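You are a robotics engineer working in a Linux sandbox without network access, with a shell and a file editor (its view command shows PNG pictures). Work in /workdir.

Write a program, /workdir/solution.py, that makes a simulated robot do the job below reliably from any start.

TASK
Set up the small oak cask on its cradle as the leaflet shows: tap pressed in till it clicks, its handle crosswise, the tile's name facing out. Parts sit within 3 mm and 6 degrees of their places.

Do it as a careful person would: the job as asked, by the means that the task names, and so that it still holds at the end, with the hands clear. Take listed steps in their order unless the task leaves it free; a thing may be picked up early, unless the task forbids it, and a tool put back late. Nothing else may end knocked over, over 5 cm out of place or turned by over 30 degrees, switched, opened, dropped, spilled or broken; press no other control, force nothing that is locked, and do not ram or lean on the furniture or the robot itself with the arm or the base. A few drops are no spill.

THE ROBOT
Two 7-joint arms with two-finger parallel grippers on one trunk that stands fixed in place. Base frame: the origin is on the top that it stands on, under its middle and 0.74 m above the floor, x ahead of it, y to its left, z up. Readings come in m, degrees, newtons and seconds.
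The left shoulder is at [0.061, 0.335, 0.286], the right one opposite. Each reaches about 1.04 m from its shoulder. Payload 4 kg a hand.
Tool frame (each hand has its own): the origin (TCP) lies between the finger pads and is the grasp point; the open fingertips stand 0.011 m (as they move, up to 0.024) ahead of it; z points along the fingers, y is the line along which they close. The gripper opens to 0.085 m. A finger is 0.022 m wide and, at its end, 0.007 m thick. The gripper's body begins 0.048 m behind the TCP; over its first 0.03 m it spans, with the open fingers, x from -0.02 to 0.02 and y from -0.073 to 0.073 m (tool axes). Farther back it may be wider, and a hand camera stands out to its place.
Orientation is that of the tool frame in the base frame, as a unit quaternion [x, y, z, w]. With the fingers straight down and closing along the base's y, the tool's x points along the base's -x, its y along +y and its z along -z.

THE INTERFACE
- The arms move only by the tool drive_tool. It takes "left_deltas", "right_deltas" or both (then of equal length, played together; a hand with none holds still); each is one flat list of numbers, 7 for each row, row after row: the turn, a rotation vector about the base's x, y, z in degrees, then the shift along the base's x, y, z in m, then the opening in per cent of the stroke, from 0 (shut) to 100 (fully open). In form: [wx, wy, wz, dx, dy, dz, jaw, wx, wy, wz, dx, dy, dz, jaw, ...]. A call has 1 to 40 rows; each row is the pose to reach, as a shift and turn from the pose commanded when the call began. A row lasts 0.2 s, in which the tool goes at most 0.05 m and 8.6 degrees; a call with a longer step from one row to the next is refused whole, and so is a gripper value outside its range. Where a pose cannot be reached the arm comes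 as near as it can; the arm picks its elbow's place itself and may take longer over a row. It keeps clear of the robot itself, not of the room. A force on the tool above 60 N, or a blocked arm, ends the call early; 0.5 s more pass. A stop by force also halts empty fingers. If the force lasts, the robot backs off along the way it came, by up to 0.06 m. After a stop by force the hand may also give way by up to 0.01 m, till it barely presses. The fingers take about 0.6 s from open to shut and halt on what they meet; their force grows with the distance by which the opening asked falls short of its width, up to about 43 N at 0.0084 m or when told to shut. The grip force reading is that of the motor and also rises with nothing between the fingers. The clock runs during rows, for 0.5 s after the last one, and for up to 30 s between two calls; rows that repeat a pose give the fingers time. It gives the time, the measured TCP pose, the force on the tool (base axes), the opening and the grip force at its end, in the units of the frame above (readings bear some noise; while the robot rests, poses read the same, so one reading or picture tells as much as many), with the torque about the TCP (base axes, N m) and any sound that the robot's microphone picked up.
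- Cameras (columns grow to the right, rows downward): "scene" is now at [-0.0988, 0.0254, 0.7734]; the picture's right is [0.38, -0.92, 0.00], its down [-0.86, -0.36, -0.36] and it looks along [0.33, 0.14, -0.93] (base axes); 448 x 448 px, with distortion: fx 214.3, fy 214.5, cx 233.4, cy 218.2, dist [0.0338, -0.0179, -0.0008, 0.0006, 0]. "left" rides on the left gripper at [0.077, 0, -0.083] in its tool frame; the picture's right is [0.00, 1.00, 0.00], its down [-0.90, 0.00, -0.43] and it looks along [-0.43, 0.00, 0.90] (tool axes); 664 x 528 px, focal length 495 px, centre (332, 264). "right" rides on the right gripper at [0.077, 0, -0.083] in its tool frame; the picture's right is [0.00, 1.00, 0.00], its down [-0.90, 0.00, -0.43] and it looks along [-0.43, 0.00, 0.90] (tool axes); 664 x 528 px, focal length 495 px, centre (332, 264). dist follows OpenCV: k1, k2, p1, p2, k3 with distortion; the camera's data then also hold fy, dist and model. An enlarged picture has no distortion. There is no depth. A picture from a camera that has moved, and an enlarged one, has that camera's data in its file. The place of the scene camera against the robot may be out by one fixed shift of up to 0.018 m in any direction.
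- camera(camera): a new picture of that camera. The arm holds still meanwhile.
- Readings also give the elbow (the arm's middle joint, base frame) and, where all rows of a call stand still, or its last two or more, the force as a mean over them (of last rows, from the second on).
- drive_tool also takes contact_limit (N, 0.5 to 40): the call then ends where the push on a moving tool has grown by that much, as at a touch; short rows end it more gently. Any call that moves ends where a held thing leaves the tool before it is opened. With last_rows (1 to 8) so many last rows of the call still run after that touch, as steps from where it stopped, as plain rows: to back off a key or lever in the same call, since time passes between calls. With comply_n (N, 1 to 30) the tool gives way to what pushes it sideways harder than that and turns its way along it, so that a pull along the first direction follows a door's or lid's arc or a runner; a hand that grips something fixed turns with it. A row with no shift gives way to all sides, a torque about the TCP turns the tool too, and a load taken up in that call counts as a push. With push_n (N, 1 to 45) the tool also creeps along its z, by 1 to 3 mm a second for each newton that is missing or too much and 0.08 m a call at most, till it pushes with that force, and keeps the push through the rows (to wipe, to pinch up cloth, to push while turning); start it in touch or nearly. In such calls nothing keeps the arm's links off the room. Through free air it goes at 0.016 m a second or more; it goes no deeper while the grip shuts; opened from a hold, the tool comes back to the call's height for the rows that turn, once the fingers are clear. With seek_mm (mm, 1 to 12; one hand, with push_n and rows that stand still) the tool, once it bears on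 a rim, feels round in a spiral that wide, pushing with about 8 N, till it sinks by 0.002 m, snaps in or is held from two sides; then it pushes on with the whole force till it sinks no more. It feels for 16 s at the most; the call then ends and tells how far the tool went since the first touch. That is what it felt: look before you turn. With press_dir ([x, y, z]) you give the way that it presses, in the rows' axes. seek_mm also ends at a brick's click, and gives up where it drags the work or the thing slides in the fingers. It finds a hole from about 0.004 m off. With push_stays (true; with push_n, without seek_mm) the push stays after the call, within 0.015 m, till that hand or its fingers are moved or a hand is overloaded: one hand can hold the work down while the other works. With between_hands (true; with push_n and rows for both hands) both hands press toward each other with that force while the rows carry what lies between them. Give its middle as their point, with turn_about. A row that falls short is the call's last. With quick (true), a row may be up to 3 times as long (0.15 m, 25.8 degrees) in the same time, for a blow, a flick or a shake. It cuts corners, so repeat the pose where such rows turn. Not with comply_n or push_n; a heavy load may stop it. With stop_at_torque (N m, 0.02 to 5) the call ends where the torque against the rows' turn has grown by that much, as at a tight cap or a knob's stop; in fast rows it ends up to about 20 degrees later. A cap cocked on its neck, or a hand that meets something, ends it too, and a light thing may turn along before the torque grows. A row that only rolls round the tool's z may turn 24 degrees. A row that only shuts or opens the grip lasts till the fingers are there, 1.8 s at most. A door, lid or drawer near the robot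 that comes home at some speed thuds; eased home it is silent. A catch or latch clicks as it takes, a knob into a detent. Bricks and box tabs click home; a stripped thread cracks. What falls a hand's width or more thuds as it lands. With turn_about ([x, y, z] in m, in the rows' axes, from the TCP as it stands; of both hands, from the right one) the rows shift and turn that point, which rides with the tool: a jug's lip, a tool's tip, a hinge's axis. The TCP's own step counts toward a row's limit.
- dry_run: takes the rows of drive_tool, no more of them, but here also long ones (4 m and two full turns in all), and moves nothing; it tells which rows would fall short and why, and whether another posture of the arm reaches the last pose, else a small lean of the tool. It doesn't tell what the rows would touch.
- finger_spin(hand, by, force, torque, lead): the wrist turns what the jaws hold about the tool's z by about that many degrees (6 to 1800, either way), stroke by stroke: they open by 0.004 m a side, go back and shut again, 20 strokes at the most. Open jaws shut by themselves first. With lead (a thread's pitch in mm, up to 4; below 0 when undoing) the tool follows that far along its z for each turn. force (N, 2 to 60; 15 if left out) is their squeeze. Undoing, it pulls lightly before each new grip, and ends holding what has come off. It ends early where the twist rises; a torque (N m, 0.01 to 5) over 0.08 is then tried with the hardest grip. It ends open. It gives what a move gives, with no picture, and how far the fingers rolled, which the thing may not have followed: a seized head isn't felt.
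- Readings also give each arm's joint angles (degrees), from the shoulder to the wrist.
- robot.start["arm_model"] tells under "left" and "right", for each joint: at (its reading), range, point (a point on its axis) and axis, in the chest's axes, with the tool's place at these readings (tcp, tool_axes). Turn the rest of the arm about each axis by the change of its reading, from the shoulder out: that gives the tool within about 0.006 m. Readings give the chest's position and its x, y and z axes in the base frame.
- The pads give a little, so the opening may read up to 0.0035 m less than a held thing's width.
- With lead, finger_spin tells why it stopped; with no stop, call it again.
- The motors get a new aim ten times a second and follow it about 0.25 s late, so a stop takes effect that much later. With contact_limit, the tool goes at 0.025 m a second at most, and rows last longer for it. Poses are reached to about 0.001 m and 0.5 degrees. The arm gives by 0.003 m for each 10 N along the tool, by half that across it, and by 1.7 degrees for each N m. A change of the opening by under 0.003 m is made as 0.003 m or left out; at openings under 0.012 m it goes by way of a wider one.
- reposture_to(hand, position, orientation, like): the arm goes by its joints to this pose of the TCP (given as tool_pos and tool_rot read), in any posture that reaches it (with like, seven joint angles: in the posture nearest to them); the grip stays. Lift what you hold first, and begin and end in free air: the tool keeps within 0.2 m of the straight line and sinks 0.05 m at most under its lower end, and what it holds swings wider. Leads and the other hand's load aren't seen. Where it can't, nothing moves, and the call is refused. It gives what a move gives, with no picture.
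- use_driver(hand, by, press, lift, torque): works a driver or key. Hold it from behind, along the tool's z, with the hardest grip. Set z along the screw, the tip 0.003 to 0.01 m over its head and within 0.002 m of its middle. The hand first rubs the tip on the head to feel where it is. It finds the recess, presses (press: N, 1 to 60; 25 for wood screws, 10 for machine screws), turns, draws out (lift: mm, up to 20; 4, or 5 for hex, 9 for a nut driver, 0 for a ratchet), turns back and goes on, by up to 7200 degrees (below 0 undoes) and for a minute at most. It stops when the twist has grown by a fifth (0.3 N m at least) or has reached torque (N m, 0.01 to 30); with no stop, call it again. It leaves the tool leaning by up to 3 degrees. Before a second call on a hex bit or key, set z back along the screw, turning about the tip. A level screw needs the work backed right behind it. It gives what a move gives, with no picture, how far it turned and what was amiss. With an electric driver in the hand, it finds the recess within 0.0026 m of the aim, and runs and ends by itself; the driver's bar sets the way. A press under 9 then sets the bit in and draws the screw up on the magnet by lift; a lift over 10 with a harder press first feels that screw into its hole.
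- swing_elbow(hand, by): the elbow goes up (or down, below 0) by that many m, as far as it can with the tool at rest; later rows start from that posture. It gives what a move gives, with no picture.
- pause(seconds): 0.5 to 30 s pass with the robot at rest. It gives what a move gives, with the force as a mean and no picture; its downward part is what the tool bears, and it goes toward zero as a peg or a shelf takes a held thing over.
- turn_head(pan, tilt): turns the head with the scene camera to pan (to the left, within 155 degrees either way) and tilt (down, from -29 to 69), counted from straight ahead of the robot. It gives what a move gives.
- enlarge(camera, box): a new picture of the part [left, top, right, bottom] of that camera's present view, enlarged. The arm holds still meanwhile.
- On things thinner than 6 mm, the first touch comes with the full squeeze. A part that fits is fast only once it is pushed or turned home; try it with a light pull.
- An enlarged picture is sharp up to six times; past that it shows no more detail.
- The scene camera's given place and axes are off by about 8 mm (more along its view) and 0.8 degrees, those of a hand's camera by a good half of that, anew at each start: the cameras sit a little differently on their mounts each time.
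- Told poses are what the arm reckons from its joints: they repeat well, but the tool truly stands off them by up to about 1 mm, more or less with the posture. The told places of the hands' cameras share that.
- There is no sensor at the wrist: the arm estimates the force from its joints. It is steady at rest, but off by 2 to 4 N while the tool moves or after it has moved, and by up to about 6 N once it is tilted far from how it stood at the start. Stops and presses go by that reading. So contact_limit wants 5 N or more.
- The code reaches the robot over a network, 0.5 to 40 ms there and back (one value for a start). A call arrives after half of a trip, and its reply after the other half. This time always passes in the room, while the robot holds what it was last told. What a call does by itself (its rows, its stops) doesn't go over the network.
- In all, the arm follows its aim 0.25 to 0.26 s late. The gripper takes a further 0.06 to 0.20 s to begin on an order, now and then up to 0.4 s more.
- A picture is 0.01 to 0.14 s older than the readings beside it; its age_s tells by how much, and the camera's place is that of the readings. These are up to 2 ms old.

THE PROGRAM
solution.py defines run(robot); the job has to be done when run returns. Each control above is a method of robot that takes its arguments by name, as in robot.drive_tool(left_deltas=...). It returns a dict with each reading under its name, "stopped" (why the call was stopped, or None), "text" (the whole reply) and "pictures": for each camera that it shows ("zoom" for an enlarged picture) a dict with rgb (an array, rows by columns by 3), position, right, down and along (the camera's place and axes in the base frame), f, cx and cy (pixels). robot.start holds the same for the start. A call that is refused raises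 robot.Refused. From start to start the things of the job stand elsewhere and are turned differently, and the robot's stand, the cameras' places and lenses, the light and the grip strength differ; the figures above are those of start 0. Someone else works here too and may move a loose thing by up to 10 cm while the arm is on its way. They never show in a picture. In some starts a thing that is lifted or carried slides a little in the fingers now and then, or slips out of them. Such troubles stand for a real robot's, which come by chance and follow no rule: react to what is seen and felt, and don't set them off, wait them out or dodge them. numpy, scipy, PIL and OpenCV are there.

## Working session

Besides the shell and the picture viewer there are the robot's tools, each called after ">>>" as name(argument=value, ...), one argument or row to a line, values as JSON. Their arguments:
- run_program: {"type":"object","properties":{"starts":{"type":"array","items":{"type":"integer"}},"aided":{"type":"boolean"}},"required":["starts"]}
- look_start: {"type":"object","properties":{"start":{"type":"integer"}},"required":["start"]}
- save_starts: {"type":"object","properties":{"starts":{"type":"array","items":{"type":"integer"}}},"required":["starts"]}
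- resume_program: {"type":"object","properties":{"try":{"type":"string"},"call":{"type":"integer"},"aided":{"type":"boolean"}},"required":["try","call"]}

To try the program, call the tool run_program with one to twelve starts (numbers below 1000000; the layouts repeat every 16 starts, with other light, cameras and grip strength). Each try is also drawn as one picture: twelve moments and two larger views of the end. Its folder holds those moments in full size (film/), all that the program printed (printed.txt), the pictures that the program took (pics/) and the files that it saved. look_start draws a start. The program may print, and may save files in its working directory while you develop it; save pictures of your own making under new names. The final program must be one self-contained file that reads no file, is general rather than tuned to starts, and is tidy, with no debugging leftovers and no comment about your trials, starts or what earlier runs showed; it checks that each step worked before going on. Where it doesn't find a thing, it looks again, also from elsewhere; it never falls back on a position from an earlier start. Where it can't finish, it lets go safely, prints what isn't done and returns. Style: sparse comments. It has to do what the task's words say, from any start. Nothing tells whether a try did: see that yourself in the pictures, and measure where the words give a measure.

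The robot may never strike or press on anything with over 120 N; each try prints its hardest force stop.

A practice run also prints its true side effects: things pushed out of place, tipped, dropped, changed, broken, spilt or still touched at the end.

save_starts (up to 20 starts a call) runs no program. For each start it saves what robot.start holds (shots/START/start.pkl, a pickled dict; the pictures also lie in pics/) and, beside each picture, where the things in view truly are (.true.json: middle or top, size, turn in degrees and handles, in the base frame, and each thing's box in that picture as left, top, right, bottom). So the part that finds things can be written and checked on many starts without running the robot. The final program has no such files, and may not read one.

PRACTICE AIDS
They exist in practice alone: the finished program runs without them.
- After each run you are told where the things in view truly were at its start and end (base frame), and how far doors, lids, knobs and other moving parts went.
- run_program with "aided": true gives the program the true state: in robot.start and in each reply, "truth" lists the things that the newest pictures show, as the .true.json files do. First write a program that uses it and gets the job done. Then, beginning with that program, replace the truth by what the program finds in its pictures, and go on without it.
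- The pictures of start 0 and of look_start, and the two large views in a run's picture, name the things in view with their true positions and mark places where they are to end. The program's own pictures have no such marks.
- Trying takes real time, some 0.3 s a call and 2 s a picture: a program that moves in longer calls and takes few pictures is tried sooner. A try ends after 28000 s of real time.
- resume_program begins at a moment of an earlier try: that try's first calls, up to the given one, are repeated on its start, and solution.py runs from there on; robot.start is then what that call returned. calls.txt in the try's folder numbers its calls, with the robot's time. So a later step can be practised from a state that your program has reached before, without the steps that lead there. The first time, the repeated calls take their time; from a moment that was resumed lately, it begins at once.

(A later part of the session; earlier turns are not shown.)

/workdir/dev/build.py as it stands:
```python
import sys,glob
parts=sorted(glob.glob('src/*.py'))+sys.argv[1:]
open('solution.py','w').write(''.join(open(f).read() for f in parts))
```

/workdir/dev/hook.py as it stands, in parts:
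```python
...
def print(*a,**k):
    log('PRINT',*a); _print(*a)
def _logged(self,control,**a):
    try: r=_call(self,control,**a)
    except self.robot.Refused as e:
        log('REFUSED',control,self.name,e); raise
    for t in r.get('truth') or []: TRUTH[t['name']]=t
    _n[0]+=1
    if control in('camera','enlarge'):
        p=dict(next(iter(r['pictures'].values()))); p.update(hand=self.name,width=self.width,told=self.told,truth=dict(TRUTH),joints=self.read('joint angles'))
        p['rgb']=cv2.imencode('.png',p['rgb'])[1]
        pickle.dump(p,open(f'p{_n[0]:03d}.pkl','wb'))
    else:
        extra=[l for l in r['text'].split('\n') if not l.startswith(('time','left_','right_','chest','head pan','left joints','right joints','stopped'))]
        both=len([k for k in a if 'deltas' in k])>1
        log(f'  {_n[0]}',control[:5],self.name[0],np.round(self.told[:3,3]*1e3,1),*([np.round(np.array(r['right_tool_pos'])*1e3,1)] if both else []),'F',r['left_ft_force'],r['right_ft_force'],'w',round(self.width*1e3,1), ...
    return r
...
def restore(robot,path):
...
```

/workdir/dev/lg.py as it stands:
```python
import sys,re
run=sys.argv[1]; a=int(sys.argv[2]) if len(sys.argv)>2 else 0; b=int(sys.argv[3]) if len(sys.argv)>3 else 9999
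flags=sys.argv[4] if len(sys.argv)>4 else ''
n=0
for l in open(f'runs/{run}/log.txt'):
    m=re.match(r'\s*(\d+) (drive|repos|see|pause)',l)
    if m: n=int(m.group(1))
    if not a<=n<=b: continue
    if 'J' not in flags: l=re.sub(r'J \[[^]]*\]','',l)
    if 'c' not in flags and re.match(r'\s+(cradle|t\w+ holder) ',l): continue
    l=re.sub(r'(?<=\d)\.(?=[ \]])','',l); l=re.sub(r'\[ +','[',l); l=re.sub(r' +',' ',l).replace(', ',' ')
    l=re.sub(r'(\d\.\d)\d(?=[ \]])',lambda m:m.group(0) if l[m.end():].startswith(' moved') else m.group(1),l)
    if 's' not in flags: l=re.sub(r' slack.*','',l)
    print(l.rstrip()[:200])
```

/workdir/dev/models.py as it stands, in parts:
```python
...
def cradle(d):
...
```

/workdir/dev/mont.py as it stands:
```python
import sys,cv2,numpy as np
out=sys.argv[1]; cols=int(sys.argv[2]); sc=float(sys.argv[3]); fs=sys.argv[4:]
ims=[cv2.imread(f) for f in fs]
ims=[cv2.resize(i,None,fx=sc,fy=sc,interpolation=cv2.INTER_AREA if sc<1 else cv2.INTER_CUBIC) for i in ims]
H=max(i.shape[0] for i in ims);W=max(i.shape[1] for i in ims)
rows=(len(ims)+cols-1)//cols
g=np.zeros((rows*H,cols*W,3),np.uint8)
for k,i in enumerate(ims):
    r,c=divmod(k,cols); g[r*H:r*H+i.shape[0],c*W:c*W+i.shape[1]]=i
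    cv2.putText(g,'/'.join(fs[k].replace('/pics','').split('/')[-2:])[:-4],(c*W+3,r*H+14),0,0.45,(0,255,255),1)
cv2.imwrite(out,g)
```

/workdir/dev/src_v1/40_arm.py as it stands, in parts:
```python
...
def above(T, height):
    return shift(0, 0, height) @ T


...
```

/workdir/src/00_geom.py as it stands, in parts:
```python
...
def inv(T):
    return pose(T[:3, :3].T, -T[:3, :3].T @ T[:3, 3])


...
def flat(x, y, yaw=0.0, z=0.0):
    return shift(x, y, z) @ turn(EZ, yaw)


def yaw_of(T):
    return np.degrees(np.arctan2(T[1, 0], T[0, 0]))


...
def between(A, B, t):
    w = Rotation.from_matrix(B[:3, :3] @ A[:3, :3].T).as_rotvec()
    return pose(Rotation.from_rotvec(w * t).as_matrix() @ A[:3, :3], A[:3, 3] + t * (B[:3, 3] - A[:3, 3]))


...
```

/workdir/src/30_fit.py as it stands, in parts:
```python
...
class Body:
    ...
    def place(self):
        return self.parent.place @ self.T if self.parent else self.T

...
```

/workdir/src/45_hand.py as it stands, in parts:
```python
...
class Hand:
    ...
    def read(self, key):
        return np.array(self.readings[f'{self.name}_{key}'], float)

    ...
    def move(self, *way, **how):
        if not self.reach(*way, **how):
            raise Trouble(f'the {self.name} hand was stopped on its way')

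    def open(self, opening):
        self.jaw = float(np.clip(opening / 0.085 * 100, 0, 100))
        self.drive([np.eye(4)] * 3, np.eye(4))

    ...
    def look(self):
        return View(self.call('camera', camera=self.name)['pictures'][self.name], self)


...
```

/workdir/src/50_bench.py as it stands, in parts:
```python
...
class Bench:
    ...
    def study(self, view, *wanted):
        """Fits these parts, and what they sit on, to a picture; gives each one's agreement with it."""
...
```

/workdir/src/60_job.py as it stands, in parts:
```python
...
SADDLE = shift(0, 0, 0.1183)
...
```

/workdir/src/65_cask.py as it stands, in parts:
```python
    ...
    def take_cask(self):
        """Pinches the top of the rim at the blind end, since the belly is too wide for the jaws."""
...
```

>>> run_program(
  starts=[32,34,35,39,40,36,37,38],
)

```text
start 32: the program ran to its end; ended at 408 s after 212 calls; force stops 0; side effects: none; picture: runs/020_start32/film.png
truly, at the start (base frame, m): cask cradle middle [0.256, 0.153, 0.042], turned 90.0 degrees; name tile middle [0.155, -0.102, 0.034], turned 103.0 degrees; drip cup middle [0.268, -0.156, 0.015], turned 95.0 degrees; small oak cask middle [0.086, 0.16, 0.074], turned 174.0 degrees; tap handle middle [0.243, 0.448, 0.032], turned 107.0 degrees; cask bung middle [0.226, 0.5, 0.031], turned 107.0 degrees; wooden tap middle [0.268, 0.369, 0.028], turned -163.0 degrees; tap holder middle [0.249, 0.429, 0.012], turned 107.0 degrees; tile holder middle [0.148, -0.072, 0.012], turned 103.0 degrees; cask chock middle [0.086, 0.16, 0.02], turned 84.0 degrees
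truly, at the end (base frame, m): cask cradle middle [0.256, 0.152, 0.042], turned 90.0 degrees; name tile middle [0.322, 0.12, 0.034], turned 90.0 degrees; drip cup middle [0.235, 0.235, 0.027], turned 94.0 degrees; small oak cask middle [0.235, 0.12, 0.118], turned 180.0 degrees; tap handle middle [0.234, 0.236, 0.108], turned 87.0 degrees; cask bung middle [0.234, 0.12, 0.181], turned 120.0 degrees; vent peg middle [0.234, 0.122, 0.2], turned 76.0 degrees; wooden tap middle [0.235, 0.209, 0.084], turned 180.0 degrees; tap holder middle [0.248, 0.428, 0.012], turned 107.0 degrees; tile holder middle [0.148, -0.072, 0.012], turned 103.0 degrees

start 34: the program ran to its end; ended at 234 s after 110 calls; force stops 0; side effects: wc cask is still touched; wc tap is still touched; picture: runs/020_start34/film.png
truly, at the start (base frame, m): cask cradle middle [0.356, 0.202, 0.042], turned 90.0 degrees; name tile middle [0.161, -0.066, 0.034], turned 127.0 degrees; drip cup middle [0.385, 0.01, 0.015], turned 82.0 degrees; small oak cask middle [0.132, 0.156, 0.074], turned -147.0 degrees; tap handle middle [0.267, 0.537, 0.032], turned 111.0 degrees; cask bung middle [0.247, 0.588, 0.031], turned 111.0 degrees; wooden tap middle [0.297, 0.46, 0.028], turned -159.0 degrees; tap holder middle [0.274, 0.518, 0.012], turned 111.0 degrees; tile holder middle [0.142, -0.042, 0.012], turned 127.0 degrees; cask chock middle [0.132, 0.156, 0.02], turned 123.0 degrees
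truly, at the end (base frame, m): cask cradle middle [0.356, 0.203, 0.042], turned 90.0 degrees; name tile middle [0.424, 0.17, 0.034], turned 90.0 degrees; drip cup middle [0.335, 0.286, 0.027], turned 85.0 degrees; small oak cask middle [0.335, 0.167, 0.121], turned 180.0 degrees; tap handle middle [0.267, 0.537, 0.032], turned 111.0 degrees; cask bung middle [0.247, 0.588, 0.031], turned 111.0 degrees; wooden tap middle [0.335, 0.309, 0.075], turned -180.0 degrees; tap holder middle [0.274, 0.518, 0.012], turned 111.0 degrees; cask chock middle [0.133, 0.156, 0.02], turned 123.0 degrees; tile holder middle [0.142, -0.042, 0.012], turned 127.0 degrees; cask leaflet middle [-0.102, 0.3, 0.133], turned 90.0 degrees
TROUBLE 95 the cask is not where it was expected
TROUBLE 103 the cask is not where it was expected
TROUBLE 108 the cask is not where it was expected

start 35: the program ran to its end; ended at 508 s after 257 calls; force stops 0; side effects: none; picture: runs/020_start35/film.png
truly, at the start (base frame, m): cask cradle middle [0.356, 0.203, 0.042], turned 90.0 degrees; name tile middle [0.201, -0.063, 0.034], turned 73.0 degrees; drip cup middle [0.34, -0.105, 0.015], turned 111.0 degrees; small oak cask middle [0.164, 0.154, 0.074], turned -173.0 degrees; tap handle middle [0.196, 0.492, 0.032], turned 96.0 degrees; cask bung middle [0.19, 0.546, 0.031], turned 96.0 degrees; vent peg middle [0.223, 0.008, 0.033], turned 73.0 degrees; wooden tap middle [0.204, 0.409, 0.028], turned -174.0 degrees; tile holder middle [0.21, -0.035, 0.012], turned 73.0 degrees; cask chock middle [0.164, 0.154, 0.02], turned 97.0 degrees; tap holder middle [0.198, 0.472, 0.012], turned 96.0 degrees
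truly, at the end (base frame, m): cask cradle middle [0.357, 0.202, 0.042], turned 90.0 degrees; name tile middle [0.424, 0.17, 0.034], turned 91.0 degrees; drip cup middle [0.336, 0.286, 0.027], turned 115.0 degrees; small oak cask middle [0.336, 0.171, 0.118], turned -180.0 degrees; tap handle middle [0.335, 0.287, 0.109], turned 90.0 degrees; cask bung middle [0.336, 0.171, 0.181], turned 90.0 degrees; vent peg middle [0.337, 0.173, 0.2], turned 59.0 degrees; wooden tap middle [0.336, 0.26, 0.085], turned -180.0 degrees; tap holder middle [0.197, 0.471, 0.012], turned 97.0 degrees; tile holder middle [0.21, -0.035, 0.012], turned 73.0 degrees

start 39: the program ran to its end; ended at 141 s after 65 calls; force stops 0; side effects: none; picture: runs/020_start39/film.png
truly, at the start (base frame, m): cask cradle middle [0.256, 0.203, 0.042], turned 90.0 degrees; name tile middle [0.167, -0.083, 0.034], turned 89.0 degrees; drip cup middle [0.304, -0.044, 0.015], turned 69.0 degrees; small oak cask middle [0.053, 0.16, 0.074], turned -159.0 degrees; tap handle middle [0.198, 0.466, 0.032], turned 127.0 degrees; cask bung middle [0.165, 0.51, 0.031], turned 127.0 degrees; vent peg middle [0.169, -0.008, 0.033], turned 89.0 degrees; wooden tap middle [0.248, 0.401, 0.028], turned -143.0 degrees; tap holder middle [0.21, 0.45, 0.012], turned 127.0 degrees; tile holder middle [0.168, -0.053, 0.012], turned 89.0 degrees
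truly, at the end (base frame, m): cask cradle middle [0.265, 0.2, 0.042], turned 93.0 degrees; name tile middle [0.335, 0.171, 0.034], turned 93.0 degrees; drip cup middle [0.241, 0.282, 0.027], turned 70.0 degrees; small oak cask middle [0.076, 0.119, 0.074], turned 60.0 degrees; tap handle middle [0.198, 0.466, 0.032], turned 127.0 degrees; cask bung middle [0.165, 0.51, 0.031], turned 127.0 degrees; vent peg middle [0.169, -0.008, 0.033], turned 89.0 degrees; wooden tap middle [0.248, 0.401, 0.028], turned -143.0 degrees; tile holder middle [0.168, -0.053, 0.012], turned 89.0 degrees; cask chock middle [0.044, 0.18, 0.02], turned 119.0 degrees; tap holder middle [0.21, 0.45, 0.012], turned 127.0 degrees; cask leaflet middle [-0.174, 0.332, 0.133], turned 88.0 degrees
TROUBLE 63 the right hand was stopped on its way

start 40: the program ran to its end; ended at 104 s after 60 calls; force stops 0; side effects: wc tile is still touched; picture: runs/020_start40/film.png
truly, at the start (base frame, m): cask cradle middle [0.256, 0.102, 0.042], turned 90.0 degrees; name tile middle [0.128, -0.191, 0.034], turned 74.0 degrees; drip cup middle [0.297, -0.136, 0.015], turned 106.0 degrees; small oak cask middle [0.061, 0.172, 0.074], turned -158.0 degrees; tap handle middle [0.274, 0.403, 0.032], turned 128.0 degrees; cask bung middle [0.241, 0.447, 0.031], turned 128.0 degrees; vent peg middle [0.149, -0.119, 0.033], turned 74.0 degrees; wooden tap middle [0.325, 0.338, 0.028], turned -142.0 degrees; tap holder middle [0.286, 0.387, 0.012], turned 128.0 degrees; tile holder middle [0.137, -0.162, 0.012], turned 74.0 degrees
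truly, at the end (base frame, m): cask cradle middle [0.254, 0.114, 0.042], turned 90.0 degrees; name tile middle [0.321, 0.08, 0.067], turned 90.0 degrees; drip cup middle [0.297, -0.136, 0.015], turned 106.0 degrees; small oak cask middle [0.061, 0.172, 0.074], turned -158.0 degrees; tap handle middle [0.274, 0.403, 0.032], turned 128.0 degrees; cask bung middle [0.241, 0.447, 0.031], turned 128.0 degrees; vent peg middle [0.149, -0.119, 0.033], turned 74.0 degrees; wooden tap middle [0.325, 0.338, 0.028], turned -142.0 degrees; cask chock middle [0.061, 0.172, 0.02], turned 112.0 degrees; tap holder middle [0.286, 0.387, 0.012], turned 128.0 degrees; tile holder middle [0.137, -0.162, 0.012], turned 74.0 degrees
TROUBLE 58 the tile did not go in

start 36: the program ran to its end; ended at 508 s after 255 calls; force stops 0; side effects: none; picture: runs/020_start36/film.png
truly, at the start (base frame, m): cask cradle middle [0.306, 0.203, 0.042], turned 90.0 degrees; name tile middle [0.15, -0.124, 0.034], turned 76.0 degrees; drip cup middle [0.272, -0.001, 0.015], turned 127.0 degrees; small oak cask middle [0.094, 0.163, 0.074], turned -166.0 degrees; tap handle middle [0.283, 0.478, 0.032], turned 107.0 degrees; cask bung middle [0.267, 0.531, 0.031], turned 107.0 degrees; wooden tap middle [0.307, 0.399, 0.028], turned -163.0 degrees; tap holder middle [0.289, 0.459, 0.012], turned 107.0 degrees; tile holder middle [0.157, -0.095, 0.012], turned 76.0 degrees; cask chock middle [0.094, 0.163, 0.02], turned 104.0 degrees
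truly, at the end (base frame, m): cask cradle middle [0.306, 0.202, 0.042], turned 90.0 degrees; name tile middle [0.373, 0.169, 0.034], turned 90.0 degrees; drip cup middle [0.285, 0.286, 0.027], turned 129.0 degrees; small oak cask middle [0.285, 0.171, 0.118], turned -180.0 degrees; tap handle middle [0.285, 0.287, 0.109], turned 90.0 degrees; cask bung middle [0.285, 0.17, 0.181], turned 120.0 degrees; vent peg middle [0.285, 0.171, 0.199], turned 89.0 degrees; wooden tap middle [0.285, 0.26, 0.085], turned -180.0 degrees; tap holder middle [0.289, 0.459, 0.012], turned 107.0 degrees; tile holder middle [0.157, -0.095, 0.012], turned 76.0 degrees

start 37: the program ran to its end; ended at 511 s after 255 calls; force stops 0; side effects: none; picture: runs/020_start37/film.png
truly, at the start (base frame, m): cask cradle middle [0.306, 0.152, 0.042], turned 90.0 degrees; name tile middle [0.198, -0.109, 0.034], turned 101.0 degrees; drip cup middle [0.315, -0.133, 0.015], turned 68.0 degrees; small oak cask middle [0.111, 0.157, 0.074], turned 177.0 degrees; tap handle middle [0.253, 0.436, 0.032], turned 119.0 degrees; cask bung middle [0.226, 0.484, 0.031], turned 119.0 degrees; wooden tap middle [0.293, 0.363, 0.028], turned -151.0 degrees; tile holder middle [0.192, -0.079, 0.012], turned 101.0 degrees; tap holder middle [0.262, 0.418, 0.012], turned 119.0 degrees
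truly, at the end (base frame, m): cask cradle middle [0.305, 0.152, 0.042], turned 90.0 degrees; name tile middle [0.372, 0.119, 0.034], turned 89.0 degrees; drip cup middle [0.284, 0.236, 0.027], turned 69.0 degrees; small oak cask middle [0.284, 0.121, 0.118], turned 180.0 degrees; tap handle middle [0.284, 0.237, 0.109], turned 90.0 degrees; cask bung middle [0.284, 0.121, 0.181], turned 120.0 degrees; vent peg middle [0.284, 0.122, 0.2], turned 88.0 degrees; wooden tap middle [0.284, 0.21, 0.085], turned 180.0 degrees; tap holder middle [0.262, 0.418, 0.012], turned 117.0 degrees; tile holder middle [0.192, -0.079, 0.012], turned 101.0 degrees

start 38: the program ran to its end; ended at 525 s after 256 calls; force stops 0; side effects: none; picture: runs/020_start38/film.png
truly, at the start (base frame, m): cask cradle middle [0.306, 0.152, 0.042], turned 90.0 degrees; name tile middle [0.142, -0.14, 0.034], turned 114.0 degrees; drip cup middle [0.332, -0.048, 0.015], turned 128.0 degrees; small oak cask middle [0.095, 0.15, 0.074], turned -175.0 degrees; tap handle middle [0.257, 0.454, 0.032], turned 61.0 degrees; vent peg middle [0.111, -0.072, 0.033], turned 114.0 degrees; wooden tap middle [0.217, 0.382, 0.028], turned 151.0 degrees; tile holder middle [0.13, -0.113, 0.012], turned 114.0 degrees; cask chock middle [0.095, 0.15, 0.02], turned 95.0 degrees; tap holder middle [0.247, 0.436, 0.012], turned 61.0 degrees
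truly, at the end (base frame, m): cask cradle middle [0.307, 0.153, 0.042], turned 90.0 degrees; name tile middle [0.375, 0.122, 0.034], turned 90.0 degrees; drip cup middle [0.286, 0.238, 0.027], turned 130.0 degrees; small oak cask middle [0.286, 0.123, 0.118], turned -180.0 degrees; tap handle middle [0.285, 0.238, 0.109], turned 92.0 degrees; cask bung middle [0.286, 0.121, 0.181], turned 60.0 degrees; vent peg middle [0.286, 0.121, 0.2], turned 120.0 degrees; wooden tap middle [0.286, 0.211, 0.085], turned -180.0 degrees; tap holder middle [0.247, 0.436, 0.012], turned 61.0 degrees; tile holder middle [0.13, -0.113, 0.012], turned 114.0 degrees
```

```bash
cd /workdir; python3 dev/lg.py 020_start40 15 45 c; echo; python3 dev/lg.py 020_start39 52 70 c
```

```text
 16 repos r [139.4 -157.2 289.9] F [-0.3 0.9 -1.3] [-0.7 -1.5 -1.1] w 85.3
 17 drive r [138.8 -156.7 98.2] F [-0.2 0.9 -1.3] [-0.2 -1.3 -0.8] w 85.3
18 see r
 tile holder 1.00 moved [0 0.7 -0 -0 0 0.0]
 tile 1.00 moved [-0.0 0.7 0.3 -0.2 -0.0 0.0] seat [-0.0 -0.0 0.3 -0.2 -0.0 0.0]
 19 drive r [136.3 -163.3 85 ] F [-0.3 0.9 -1.3] [-0.5 -1.5 -0.6] w 28.4
 20 drive r [130.8 -180 54.8] F [-0.3 0.9 -1.3] [0.6 -1.3 -1.7] w 28.4
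21 see r
 tile holder 0.73 moved [0.0 0.0 0 -0 -0 0.0]
 tile 0.86 moved [0.2 0.1 -0.1 0.2 0.8 -0.0] seat [0.0 0.0 0.2 -0.0 0.7 0.0]
 22 drive r [130.8 -179.9 54.9] F [-0.4 0.9 -1.2] [0.6 -1.1 -1.6] w 8.0
 23 drive r [130.9 -179.8 79.9] F [-0.4 0.9 -1.3] [1.1 -2.6 -2.2] w 8.0
== set_in tile 23
 24 drive r [323.4 80.3 94.5] F [-0.3 0.8 -1.3] [-0.7 -1.0 -0.6] w 8.0
25 see r
 cradle 0.86 moved [-0.6 0.2 0 0.0 -0.0 0.0]
 tile 0.72 moved [0.3 0.3 0.2 -0.2 -0.8 -0.3] inhand [10.8 -0.2 40.2]
 26 drive r [323.4 81.1 72 ] F [-0.2 0.8 -1.2] [-0.2 -3.3 0.8] w 8.0
27 see r
 cradle 0.74 moved [0.2 0.6 0 0.0 -0.0 -0.2 ]
 tile 0.73 moved [0.2 -0.0 0.0 0.0 -0.0 0.0] inhand [11.1 -0.2 39.9]
 28 drive r [323.3 81.1 66.2] F [-0.2 0.8 -1.3] [-0.4 -3.3 1.2] w 8.0
 29 drive r [324.1 81.1 63.1] F [-0.3 0.9 -1.3] [-1.8 -7.5 14.0] w 8.0
 30 drive r [322.7 81.8 65.5] F [-0.2 0.9 -1.3] [0.0 -2.0 -1.2] w 8.0
31 see r
 cradle 0.73 moved [0.2 1.9 0 0.0 -0 0.1]
 tile 0.73 moved [0.4 0.0 0.1 0.1 -0.0 -0.1] inhand [11.3 -0.3 39.7]
 32 drive r [323.3 83.5 66.9] F [-0.2 0.8 -1.3] [0.9 -2.3 -1.2] w 8.0
 33 drive r [323.6 83.3 63 ] F [-0.2 0.8 -1.3] [-0.4 -7.1 13.1] w 8.0
 34 drive r [323.7 82.9 65.5] F [-0.2 0.9 -1.4] [1.7 -1.7 -2.7] w 8.0
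35 see r
 cradle 0.67 moved [-0.1 1.6 0 0 -0.0 0.0]
 tile 0.72 moved [0.3 0.0 -0.0 0.0 -0.1 0.0] inhand [11.3 -0.3 39.6]
 36 drive r [324.1 86.6 66.5] F [-0.3 0.9 -1.3] [4.0 -5.1 1.1] w 8.0
 37 drive r [323.1 86.9 63.2] F [-0.2 0.9 -1.3] [1.4 -8.2 11.5] w 8.0
 38 drive r [323.1 85.1 65.1] F [-0.2 0.9 -1.3] [2.6 -0.9 -1.8] w 8.0
39 see r
 cradle 0.74 moved [-0.2 2.4 0 0 -0 0.0]
 tile 0.72 moved [-0.7 -0.2 0.1 0.0 0.0 -0.1 ] inhand [11.3 -0.3 39.7]
 40 drive r [323.1 85.4 66.5] F [-0.3 0.9 -1.4] [2.6 -0.5 -2.4] w 8.0
 41 drive r [323.3 85.9 64 ] F [-0.2 0.9 -1.4] [0.8 -2.5 11.9] w 8.0
 42 drive r [322.1 87.2 63.8] F [-0.2 0.8 -1.3] [2.2 -3.2 -1.7] w 8.0
43 see r
 cradle 0.68 moved [0.0 0.3 0 0 -0.0 0.0]
 tile 0.79 moved [0.6 0.3 0.2 -0.1 -0.0 -0.0] inhand [11.5 -0.2 39.4]
 44 drive r [322.5 87.3 66.8] F [-0.3 0.8 -1.4] [1.3 -2.3 -1.7] w 8.0
 45 drive r [323 87.8 62 ] F [-0.3 0.8 -1.4] [1.2 -5.8 9.6] w 8.0

 52 drive r [217.5 224.6 290.3] F [0.3 -1.4 0.2] [0.0 0.6 -1.8] w 68.8
 53 repos r [240.5 78.9 292.6] F [0.2 -1.4 0.4] [1.4 1.4 -3.8] w 68.8
 54 repos l [294.8 336.8 297.7] F [1.8 -1.4 0.1] [1.4 1.4 -3.6] w 85.2
 55 drive r [134.3 55.5 197.8] F [1.7 -1.5 0.3] [2.2 0.6 -4.3] w 23.6
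56 see r
 cask 0.87 moved [1.1 -0.8 -0 -0 -0 0.0]
 57 drive r [105.3 55.5 123 ] F [1.7 -1.4 0.3] [3.4 0.6 -2.0] w 23.6
58 see r
 cask 0.80 moved [-0.7 -0.3 0 0 0 0.0]
 59 drive r [90.6 75.9 122.9] F [1.8 -1.5 0.3] [2.1 -1.3 -2.8] w 23.6
60 see r
 cask 0.64 moved [-0.7 0.5 0 -0.0 -0 0.2]
 61 drive r [90.5 76.1 123 ] F [1.7 -1.5 0.4] [1.1 -0.3 -1.1] w 10.0
 62 drive r [90.7 75.5 152.8] F [1.7 -1.4 0.3] [2.3 1.6 -7.5] w 10.0
 63 drive r [172.1 71.3 218.8] F [1.8 -1.5 0.2] [1.8 1.8 -3.8] w 0.0 STOP stopped in row 12 (right hand): the held thing left the tool; the commanded pose is now the measured one
!! TROUBLE in seat_cask the right hand was stopped on its way
PRINT TROUBLE 63 the right hand was stopped on its way
```

```bash
cd /workdir && python3 dev/lg.py 020_start34 74 110 
```

```text
 74 repos l [278 507 290.4] F [-1.5 1.6 -0.6] [-1.6 0.7 1.0] w 85.3
 75 drive l [278 507.9 98 ] F [0.2 -1.7 0.9] [-1.7 0.6 0.9] w 85.3
76 see l
 tap 0.84 moved [1.0 0.1 0.2 -0.0 0.0 -0.3] seat [0.6 0.2 0.2 -0.0 0.0 -0.3 ]
 77 drive l [281.4 502.5 84.3] F [-1.4 -0.7 0.4] [-1.6 0.5 1.0] w 43.5
 78 drive l [284.3 492.3 50.6] F [-1.6 0.6 0.4] [-1.7 0.6 1.0] w 43.5
79 see l
 tap 0.80 moved [-1.3 -0.3 0.0 0.0 0.7 0.3] seat [0.6 -0.4 0.4 0.0 0.8 -0.0]
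 80 drive l [284.5 492.5 50.7] F [-1.5 0.7 0.6] [-1.5 0.5 1.0] w 24.0
 81 drive l [284.6 492.2 75.8] F [-0.8 0.0 -0.1] [-1.6 0.6 0.9] w 24.0
== hold_down 81
 82 drive r [338.1 46.8 157 ] F [-0.8 0.0 -0.1] [-1.7 0.6 0.9] w 64.0
 83 drive r [337.6 47.6 289.4] F [-0.9 -0.1 0.0] [-1.2 -0.3 1.1] w 64.0
 84 repos r [334.5 124.2 290.1] F [-0.9 -0.1 -0.1] [-0.1 -1.5 -1.4] w 64.0
 85 drive r [334.4 124.2 244.5] F [-0.9 0.0 -0.1] [0.8 -1.5 -1.2] w 64.0
86 see r
 cask 0.86 moved [0.8 0.6 0.8 -0.1 0.1 -0.2 ] seat [-0.0 1.2 0.0 0.0 0.0 -0.1]
 87 drive r [335 134.9 194 ] F [-0.8 0.0 -0.1] [-0.5 -1.7 1.5] w 64.0
 88 drive r [334.6 135.3 186.7] F [-0.8 -0.1 0.0] [-0.7 -2.7 8.3] w 64.8
 89 drive r [334.7 135.5 186.2] F [-0.9 0.0 -0.1] [-3.5 -6.0 20.9] w 66.0
 90 drive r [334.7 135.5 186.2] F [-0.8 0.0 -0.1] [-2.8 -6.4 33.8] w 66.0
 91 drive r [334.7 135.3 186.2] F [-0.8 0.0 -0.1] [-1.4 -3.7 41.6] w 66.0
== set_in tap 91
 92 drive l [335 342.2 105.2] F [-1.8 -0.2 -0.1] [-1.3 -3.4 41.5] w 24.0
93 see l
 cask 0.50 moved [-1.3 -1.4 -0.0 -0.0 -0.6 -0.0] seat [0.0 0.3 -0.0 -0.0 -0.5 -0.0]
 tap 0.71 moved [1.2 0.5 -0.3 -0.2 -0.5 -0.2] inhand [-2.2 0.0 15.2]
 94 drive l [334.7 318.8 105.9] F [-1.3 0.1 -0.4] [-1.4 -3.5 41.4] w 24.0
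95 see l
 cask 0.00 moved [0.1 -0.0 0.0 0.0 0.3 0.0] seat [0.0 -0.0 0 0 -0.2 -0.0]
 tap 0.72 moved [-0.3 -0.3 -0.3 -0.0 -0.0 0.0] inhand [-2.3 0.0 15.3]
!! TROUBLE in set_in the cask is not where it was expected
!! TROUBLE in fit_part the cask is not where it was expected
PRINT TROUBLE 95 the cask is not where it was expected
== find_again left 95
 96 drive l [334.6 318.5 291.4] F [-1.8 -1.6 0.2] [-1.1 -2.9 40.1] w 24.0
 97 repos l [300.7 176.5 309.2] F [-0.4 15.1 -5.2] [-7.0 -15.1 42.6] w 24.0
 98 drive l [300.3 172.9 310.2] F [0.8 20.8 -7.7] [-6.4 -21.4 41.7] w 24.0
99 see l
99 see l
== fit_part tap 99
== hold_down 99
 100 drive r [334.6 124.4 184.4] F [-1.0 13.0 -6.6] [0.1 -10.9 42.4] w 66.8
 101 drive r [334.5 123.3 184.2] F [-1.7 10.5 -6.4] [-0.5 -5.3 43.1] w 66.8
== set_in tap 101
 102 drive l [335.8 336.5 109.4] F [-1.3 -1.5 -0.5] [0.0 2.0 41.7] w 24.0
103 see l
 cask 0.00 moved [-0.5 -0.5 -0 0 0.2 -0.0] seat [0 -0 0 0 0 0]
 tap 0.21 moved [-0.7 -0.2 -0.4 1.0 0.2 0.0] inhand [-2.2 0.1 15.4]
!! TROUBLE in set_in the cask is not where it was expected
!! TROUBLE in fit_part the cask is not where it was expected
PRINT TROUBLE 103 the cask is not where it was expected
== find_again left 103
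 104 drive l [335.4 336.5 291.3] F [-0.6 -0.6 0.1] [0.0 2.1 41.8] w 24.0
 105 repos l [300.6 170.5 311.6] F [-1.0 6.1 -2.3] [-1.4 -1.1 42.7] w 24.0
106 see l
106 see l
== fit_part tap 106
== hold_down 106
== set_in tap 106
 107 drive l [334.7 340.1 107 ] F [-1.6 -0.2 1.6] [-0.6 2.0 41.4] w 24.0
108 see l
 cask 0.08 moved [-0.3 -0.4 -0 0 0.0 -0.0] seat [0 -0 0 0 0 0]
 tap 0.27 moved [-0.2 -0.5 -0.0 0.6 0.6 0.4] inhand [-3.0 0.0 15.5 ]
!! TROUBLE in set_in the cask is not where it was expected
!! TROUBLE in fit_part the cask is not where it was expected
PRINT TROUBLE 108 the cask is not where it was expected
```

```bash
cd /workdir && python3 dev/mont.py dev/m.png 3 0.9 runs/020_start34/v09{3,5}.jpg runs/020_start34/v103.jpg runs/020_start40/v02{1,5,7}.jpg
```

```text
(no output)
```

View /workdir/dev/m.png

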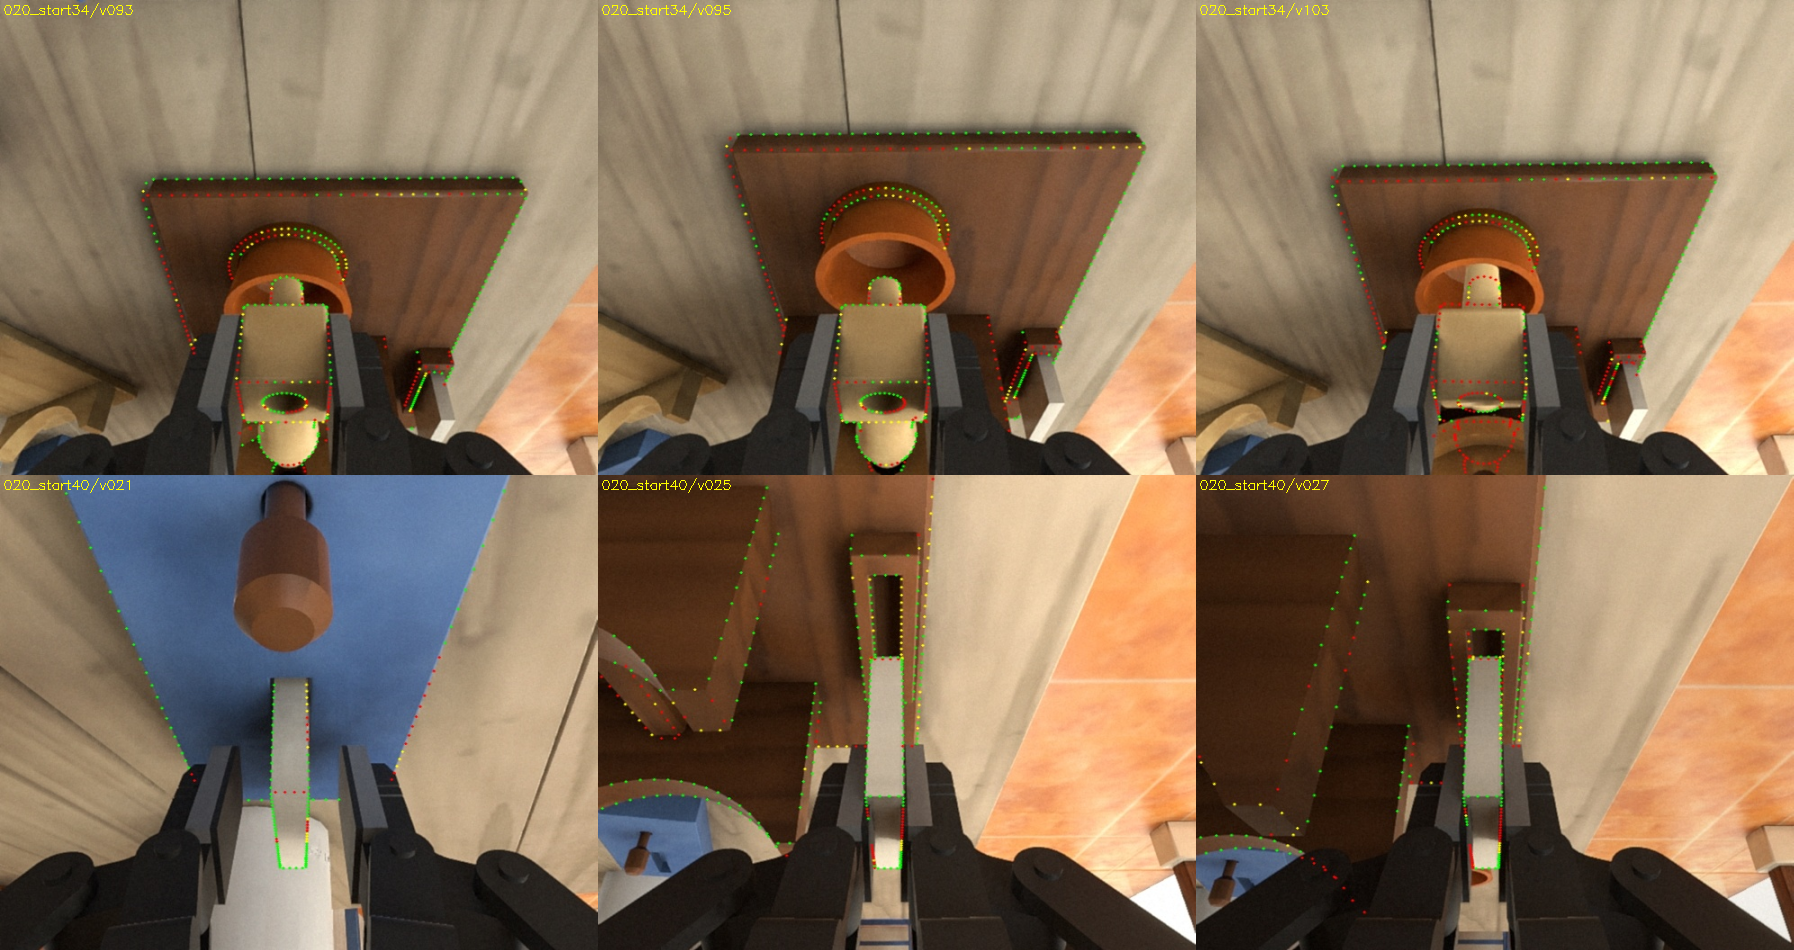

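View /workdir/runs/020_start39/film.png

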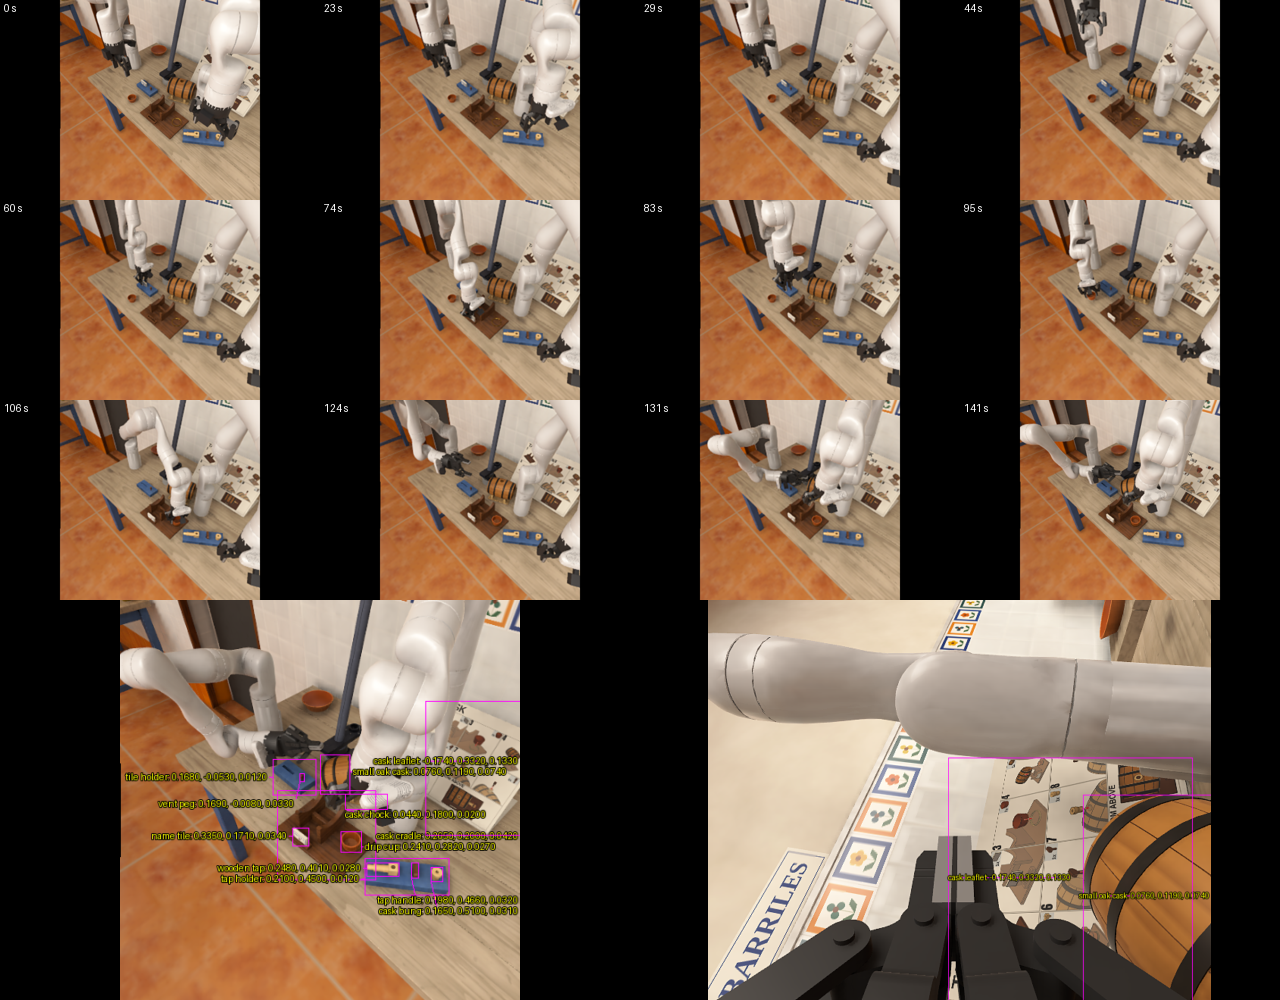

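```bash
cd /workdir && sed -n 58,66p runs/020_start39/calls.txt | cut -c1-300; for s in 32 34 35 36 37 38; do echo $s; python3 dev/lg.py 020_start$s 50 75 | grep -A9 "w 10\.\|w 9\." | head -12 | grep -E "drive r|cask "|head -4; done; ls runs/020_start39/film runs/020_start39/pics | tr '\n' ' '
```

```text
58 131.5 s camera
59 134.3 s drive_tool
60 134.3 s camera
61 136.1 s drive_tool
62 138.5 s drive_tool
63 141.3 s drive_tool
64 141.3 s camera
65 141.4 s camera
32
 61 drive r [86.3 69.3 122.9] F [0.6 -1.4 0.0] [0.0 -1.1 0.3] w 9.9
 62 drive r [85.8 69.5 152.5] F [0.7 -1.4 0.0] [-0.5 -0.5 -2.9] w 9.9
 63 drive r [244.3 26.5 196.8] F [0.6 -1.4 -0.1] [-2.6 -0.4 -3.5] w 9.9
 cask 0.94 moved [0.6 0.3 -0.3 -1.0 -0.1 0.3] inhand [46 62.1 68.4]
34
 63 drive r [186.1 81.7 123.7] F [-0.9 0.1 1.6] [-1.4 -1.5 -0.1] w 10.0
 64 drive r [186.9 81.9 153.3] F [-0.9 0.1 1.5] [-2.0 -2.1 -6.4] w 10.0
 65 drive r [338.9 77.2 198.3] F [-0.9 0.1 1.6] [-0.8 -1.2 -2.9] w 10.0
 cask 0.93 moved [-0.4 -1.0 -0.9 -1.6 -1.3 0.3] inhand [10.2 63.7 79.4]
35
 62 drive r [178.1 64.5 123.4] F [0.3 1.0 0.6] [4.2 -2.6 -0.3] w 10.1
 63 drive r [178.4 64.2 153.5] F [0.2 1.0 0.6] [2.8 -1.0 -6.1] w 10.1
 64 drive r [338.7 77.1 197.3] F [0.3 0.9 0.6] [2.3 -0.1 -5.7] w 10.1
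 cask 0.90 moved [1.8 -2.6 -1.2 -1.7 -1.4 -0.0] inhand [11.4 62.9 78.3 ]
36
 61 drive r [122.5 75.8 122.8] F [1.3 -0.3 0.3] [-1.9 1.9 2.0] w 9.9
 62 drive r [123.2 75.4 152.3] F [1.3 -0.4 0.4] [-2.5 1.1 -3.8] w 9.6
 63 drive r [290.7 77.8 196.9] F [1.3 -0.3 0.2] [-2.0 1.6 -1.6] w 9.9
 cask 0.91 moved [-1.1 -0.9 0.7 -0.9 -0.9 0.7] inhand [14.2 62.1 79.7]
37
 62 drive r [116.1 65.9 122.8] F [0.5 1.6 -0.6] [0.9 2.2 -4.7] w 10.0
 63 drive r [115.9 66.2 153.3] F [0.5 1.6 -0.7] [0.9 1.8 -8.6] w 10.0
 64 drive r [295.3 26.2 197.1] F [0.5 1.7 -0.6] [-0.9 1.6 -7.6] w 10.0
 cask 0.92 moved [0.3 0.6 1.5 0.0 -0.2 0.0] inhand [39.2 61.5 73.4]
38
 62 drive r [111.7 59.8 123.8] F [0.6 1.8 -1.1] [-3.2 -0.7 2.4] w 9.9
 63 drive r [111.3 59.3 153.2] F [0.6 1.8 -1.1] [-2.6 1.4 -6.5] w 9.5
 64 drive r [293.8 27.8 197.9] F [0.6 1.7 -1.1] [-2.8 1.0 -4.3] w 9.5
 cask 0.88 moved [0.5 -1 -1.1 -1.0 -0.6 0.2] inhand [26.6 63.8 76.3]
runs/020_start39/film: 00_0s.png 01_23s.png 02_29s.png 03_44s.png 04_60s.png 05_74s.png 06_83s.png 07_95s.png 08_106s.png 09_124s.png 10_131s.png 11_141s.png  runs/020_start39/pics: 000_left.json 000_left.png 000_right.json 000_right.png 000_scene.json 000_scene.png 003_left.json 003_left.png 005_left.json 005_left.png 009_left.json 009_left.png 015_right.json 015_right.png 018_right.json 018_right.png 020_right.json 020_right.png 024_right.json 024_right.png 028_right.json 028_right.png 033_right.json 033_right.png 035_right.json 035_right.png 042_right.json 042_right.png 047_right.json 047_right.png 051_right.json 051_right.png 057_right.json 057_right.png 059_right.json 059_right.png 065_right.json 065_right.png 072_right.json 072_right.png 075_right.json 075_right.png 077_right.json 077_right.png 082_left.json 082_left.png 083_right.json 083_right.png 
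```

```bash
cd /workdir && ls runs/020_start39/c*.pkl && python3 - <<'E'
f='dev/hook.py'; s=open(f).read()
s=s.replace("'w',round(self.width*1e3,1),","'w',round(self.width*1e3,1),'g',r.get(self.name+'_finger_force'),")
open(f,'w').write(s)
E
cat > dev/e13.py <<'E'

def run(robot):
    j=restore(robot,'/workdir/runs/020_start39/c051.pkl')
    hand,cask=j.right,j.cask
    j.take_cask()
    def tool_at(height): return above(j.cradle.T @ SADDLE, height) @ inv(cask.T)
    level = flat(*cask.place[:2, 3], yaw_of(cask.place), 0.175) @ inv(cask.T)
    here=hand.place
    j.study(j.left.look(),cask)
    try:
        for T in [between(here,level,t) for t in (0.5,1)]+[between(level,tool_at(0.056),t) for t in (0.2,0.4,0.6,0.8,1)]:
            hand.move(T,step=0.015,swing=3); j.study(j.left.look(),cask)
    except Trouble as e:
        print(e); j.left.look()
E
python3 dev/build.py dev/hook.py dev/e13.py
```

```text
runs/020_start39/c015.pkl
runs/020_start39/c033.pkl
runs/020_start39/c051.pkl
runs/020_start39/cend.pkl
```

>>> resume_program(
  try="020_start39",
  call=51,
)

```text
start 39: the program ran to its end; ended at 146 s after 20 calls; force stops 0; side effects: none; picture: runs/021_start39/film.png
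truly, at the start (base frame, m): cask cradle middle [0.256, 0.203, 0.042], turned 90.0 degrees; name tile middle [0.167, -0.083, 0.034], turned 89.0 degrees; drip cup middle [0.304, -0.044, 0.015], turned 69.0 degrees; small oak cask middle [0.053, 0.16, 0.074], turned -159.0 degrees; tap handle middle [0.198, 0.466, 0.032], turned 127.0 degrees; cask bung middle [0.165, 0.51, 0.031], turned 127.0 degrees; vent peg middle [0.169, -0.008, 0.033], turned 89.0 degrees; wooden tap middle [0.248, 0.401, 0.028], turned -143.0 degrees; tap holder middle [0.21, 0.45, 0.012], turned 127.0 degrees; tile holder middle [0.168, -0.053, 0.012], turned 89.0 degrees
truly, at the end (base frame, m): cask cradle middle [0.263, 0.202, 0.042], turned 92.0 degrees; name tile middle [0.333, 0.172, 0.034], turned 92.0 degrees; drip cup middle [0.238, 0.285, 0.027], turned 72.0 degrees; small oak cask middle [0.13, 0.097, 0.065], turned -160.0 degrees; tap handle middle [0.198, 0.466, 0.032], turned 127.0 degrees; cask bung middle [0.165, 0.51, 0.031], turned 127.0 degrees; vent peg middle [0.169, -0.009, 0.033], turned 89.0 degrees; wooden tap middle [0.248, 0.401, 0.028], turned -143.0 degrees; tile holder middle [0.168, -0.055, 0.012], turned 89.0 degrees; cask chock middle [0.014, 0.122, 0.02], turned 91.0 degrees; tap holder middle [0.21, 0.45, 0.012], turned 127.0 degrees; cask leaflet middle [-0.174, 0.332, 0.133], turned 88.0 degrees
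the right hand was stopped on its way
```

```bash
cd /workdir && python3 dev/lg.py 021_start39 59 80; ls runs/021_start39/v*; tail -12 runs/021_start39/calls.txt; python3 dev/mont.py dev/m.png 3 0.8 runs/021_start39/v06[3-9].jpg $(ls runs/021_start39/pics/*left.png | tail -1)
```

```text
 59 drive r [90.3 75.8 123 ] F [1.9 -1.4 0.0] [0.9 -1.1 -2.1] w 23.6 g 0.0
60 see r
 cask 0.79 moved [-0.1 0.0 0 0 -0 0.0]
 61 drive r [90.3 76.2 123.4] F [1.9 -1.4 0.1] [2.0 -0.6 -0.6] w 10.0 g 44.8
 62 drive r [90.1 75.6 152.9] F [2.0 -1.4 0.2] [1.8 1.1 -8.0] w 10.0 g 44.5
63 see l
 cask 0.94 moved [0.7 0.8 -0.4 -1.0 -0.5 -0.2] inhand [16.8 63.7 80.1]
 64 drive r [92.4 70.5 186.4] F [2.0 -1.4 0.2] [2.6 0.5 -9.0] w 10.0 g 45.0
65 see l
 cask 0.90 moved [0.2 -0.2 -0.3 -0.0 0.1 -0.1] inhand [16.9 64 79.7]
 66 drive r [94.5 64.6 219.3] F [2.0 -1.5 0.1] [0.6 1.7 -8.2] w 10.0 g 45.0
67 see l
 cask 0.91 moved [-0.2 -0.0 0.2 -0.1 0.0 0.0] inhand [16.7 63.7 79.8]
 68 drive r [123.1 67.2 218.9] F [2.0 -1.3 0.2] [1.9 1.4 -7.0] w 10.0 g 44.6
69 see l
 cask 0.93 moved [-0.0 -0.0 0.2 -0.0 0.7 -0.1 ] inhand [16.6 63.5 79.8]
 70 drive r [152.5 69.9 219.6] F [2.1 -1.3 0.1] [0.3 1.8 -2.3] w 0.0 g 35.4 STOP stopped in row 5 (right hand): the held thing left the tool; the commanded pose is now the measured one
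PRINT the right hand was stopped on its way
runs/021_start39/v056.jpg
runs/021_start39/v058.jpg
runs/021_start39/v060.jpg
runs/021_start39/v063.jpg
runs/021_start39/v065.jpg
runs/021_start39/v067.jpg
runs/021_start39/v069.jpg
60 134.1 s camera
61 135.9 s drive_tool
62 138.3 s drive_tool
63 138.3 s camera
64 140.2 s drive_tool
65 140.3 s camera
66 142.2 s drive_tool
67 142.2 s camera
68 143.9 s drive_tool
69 144.0 s camera
70 145.5 s drive_tool
71 145.5 s camera
```

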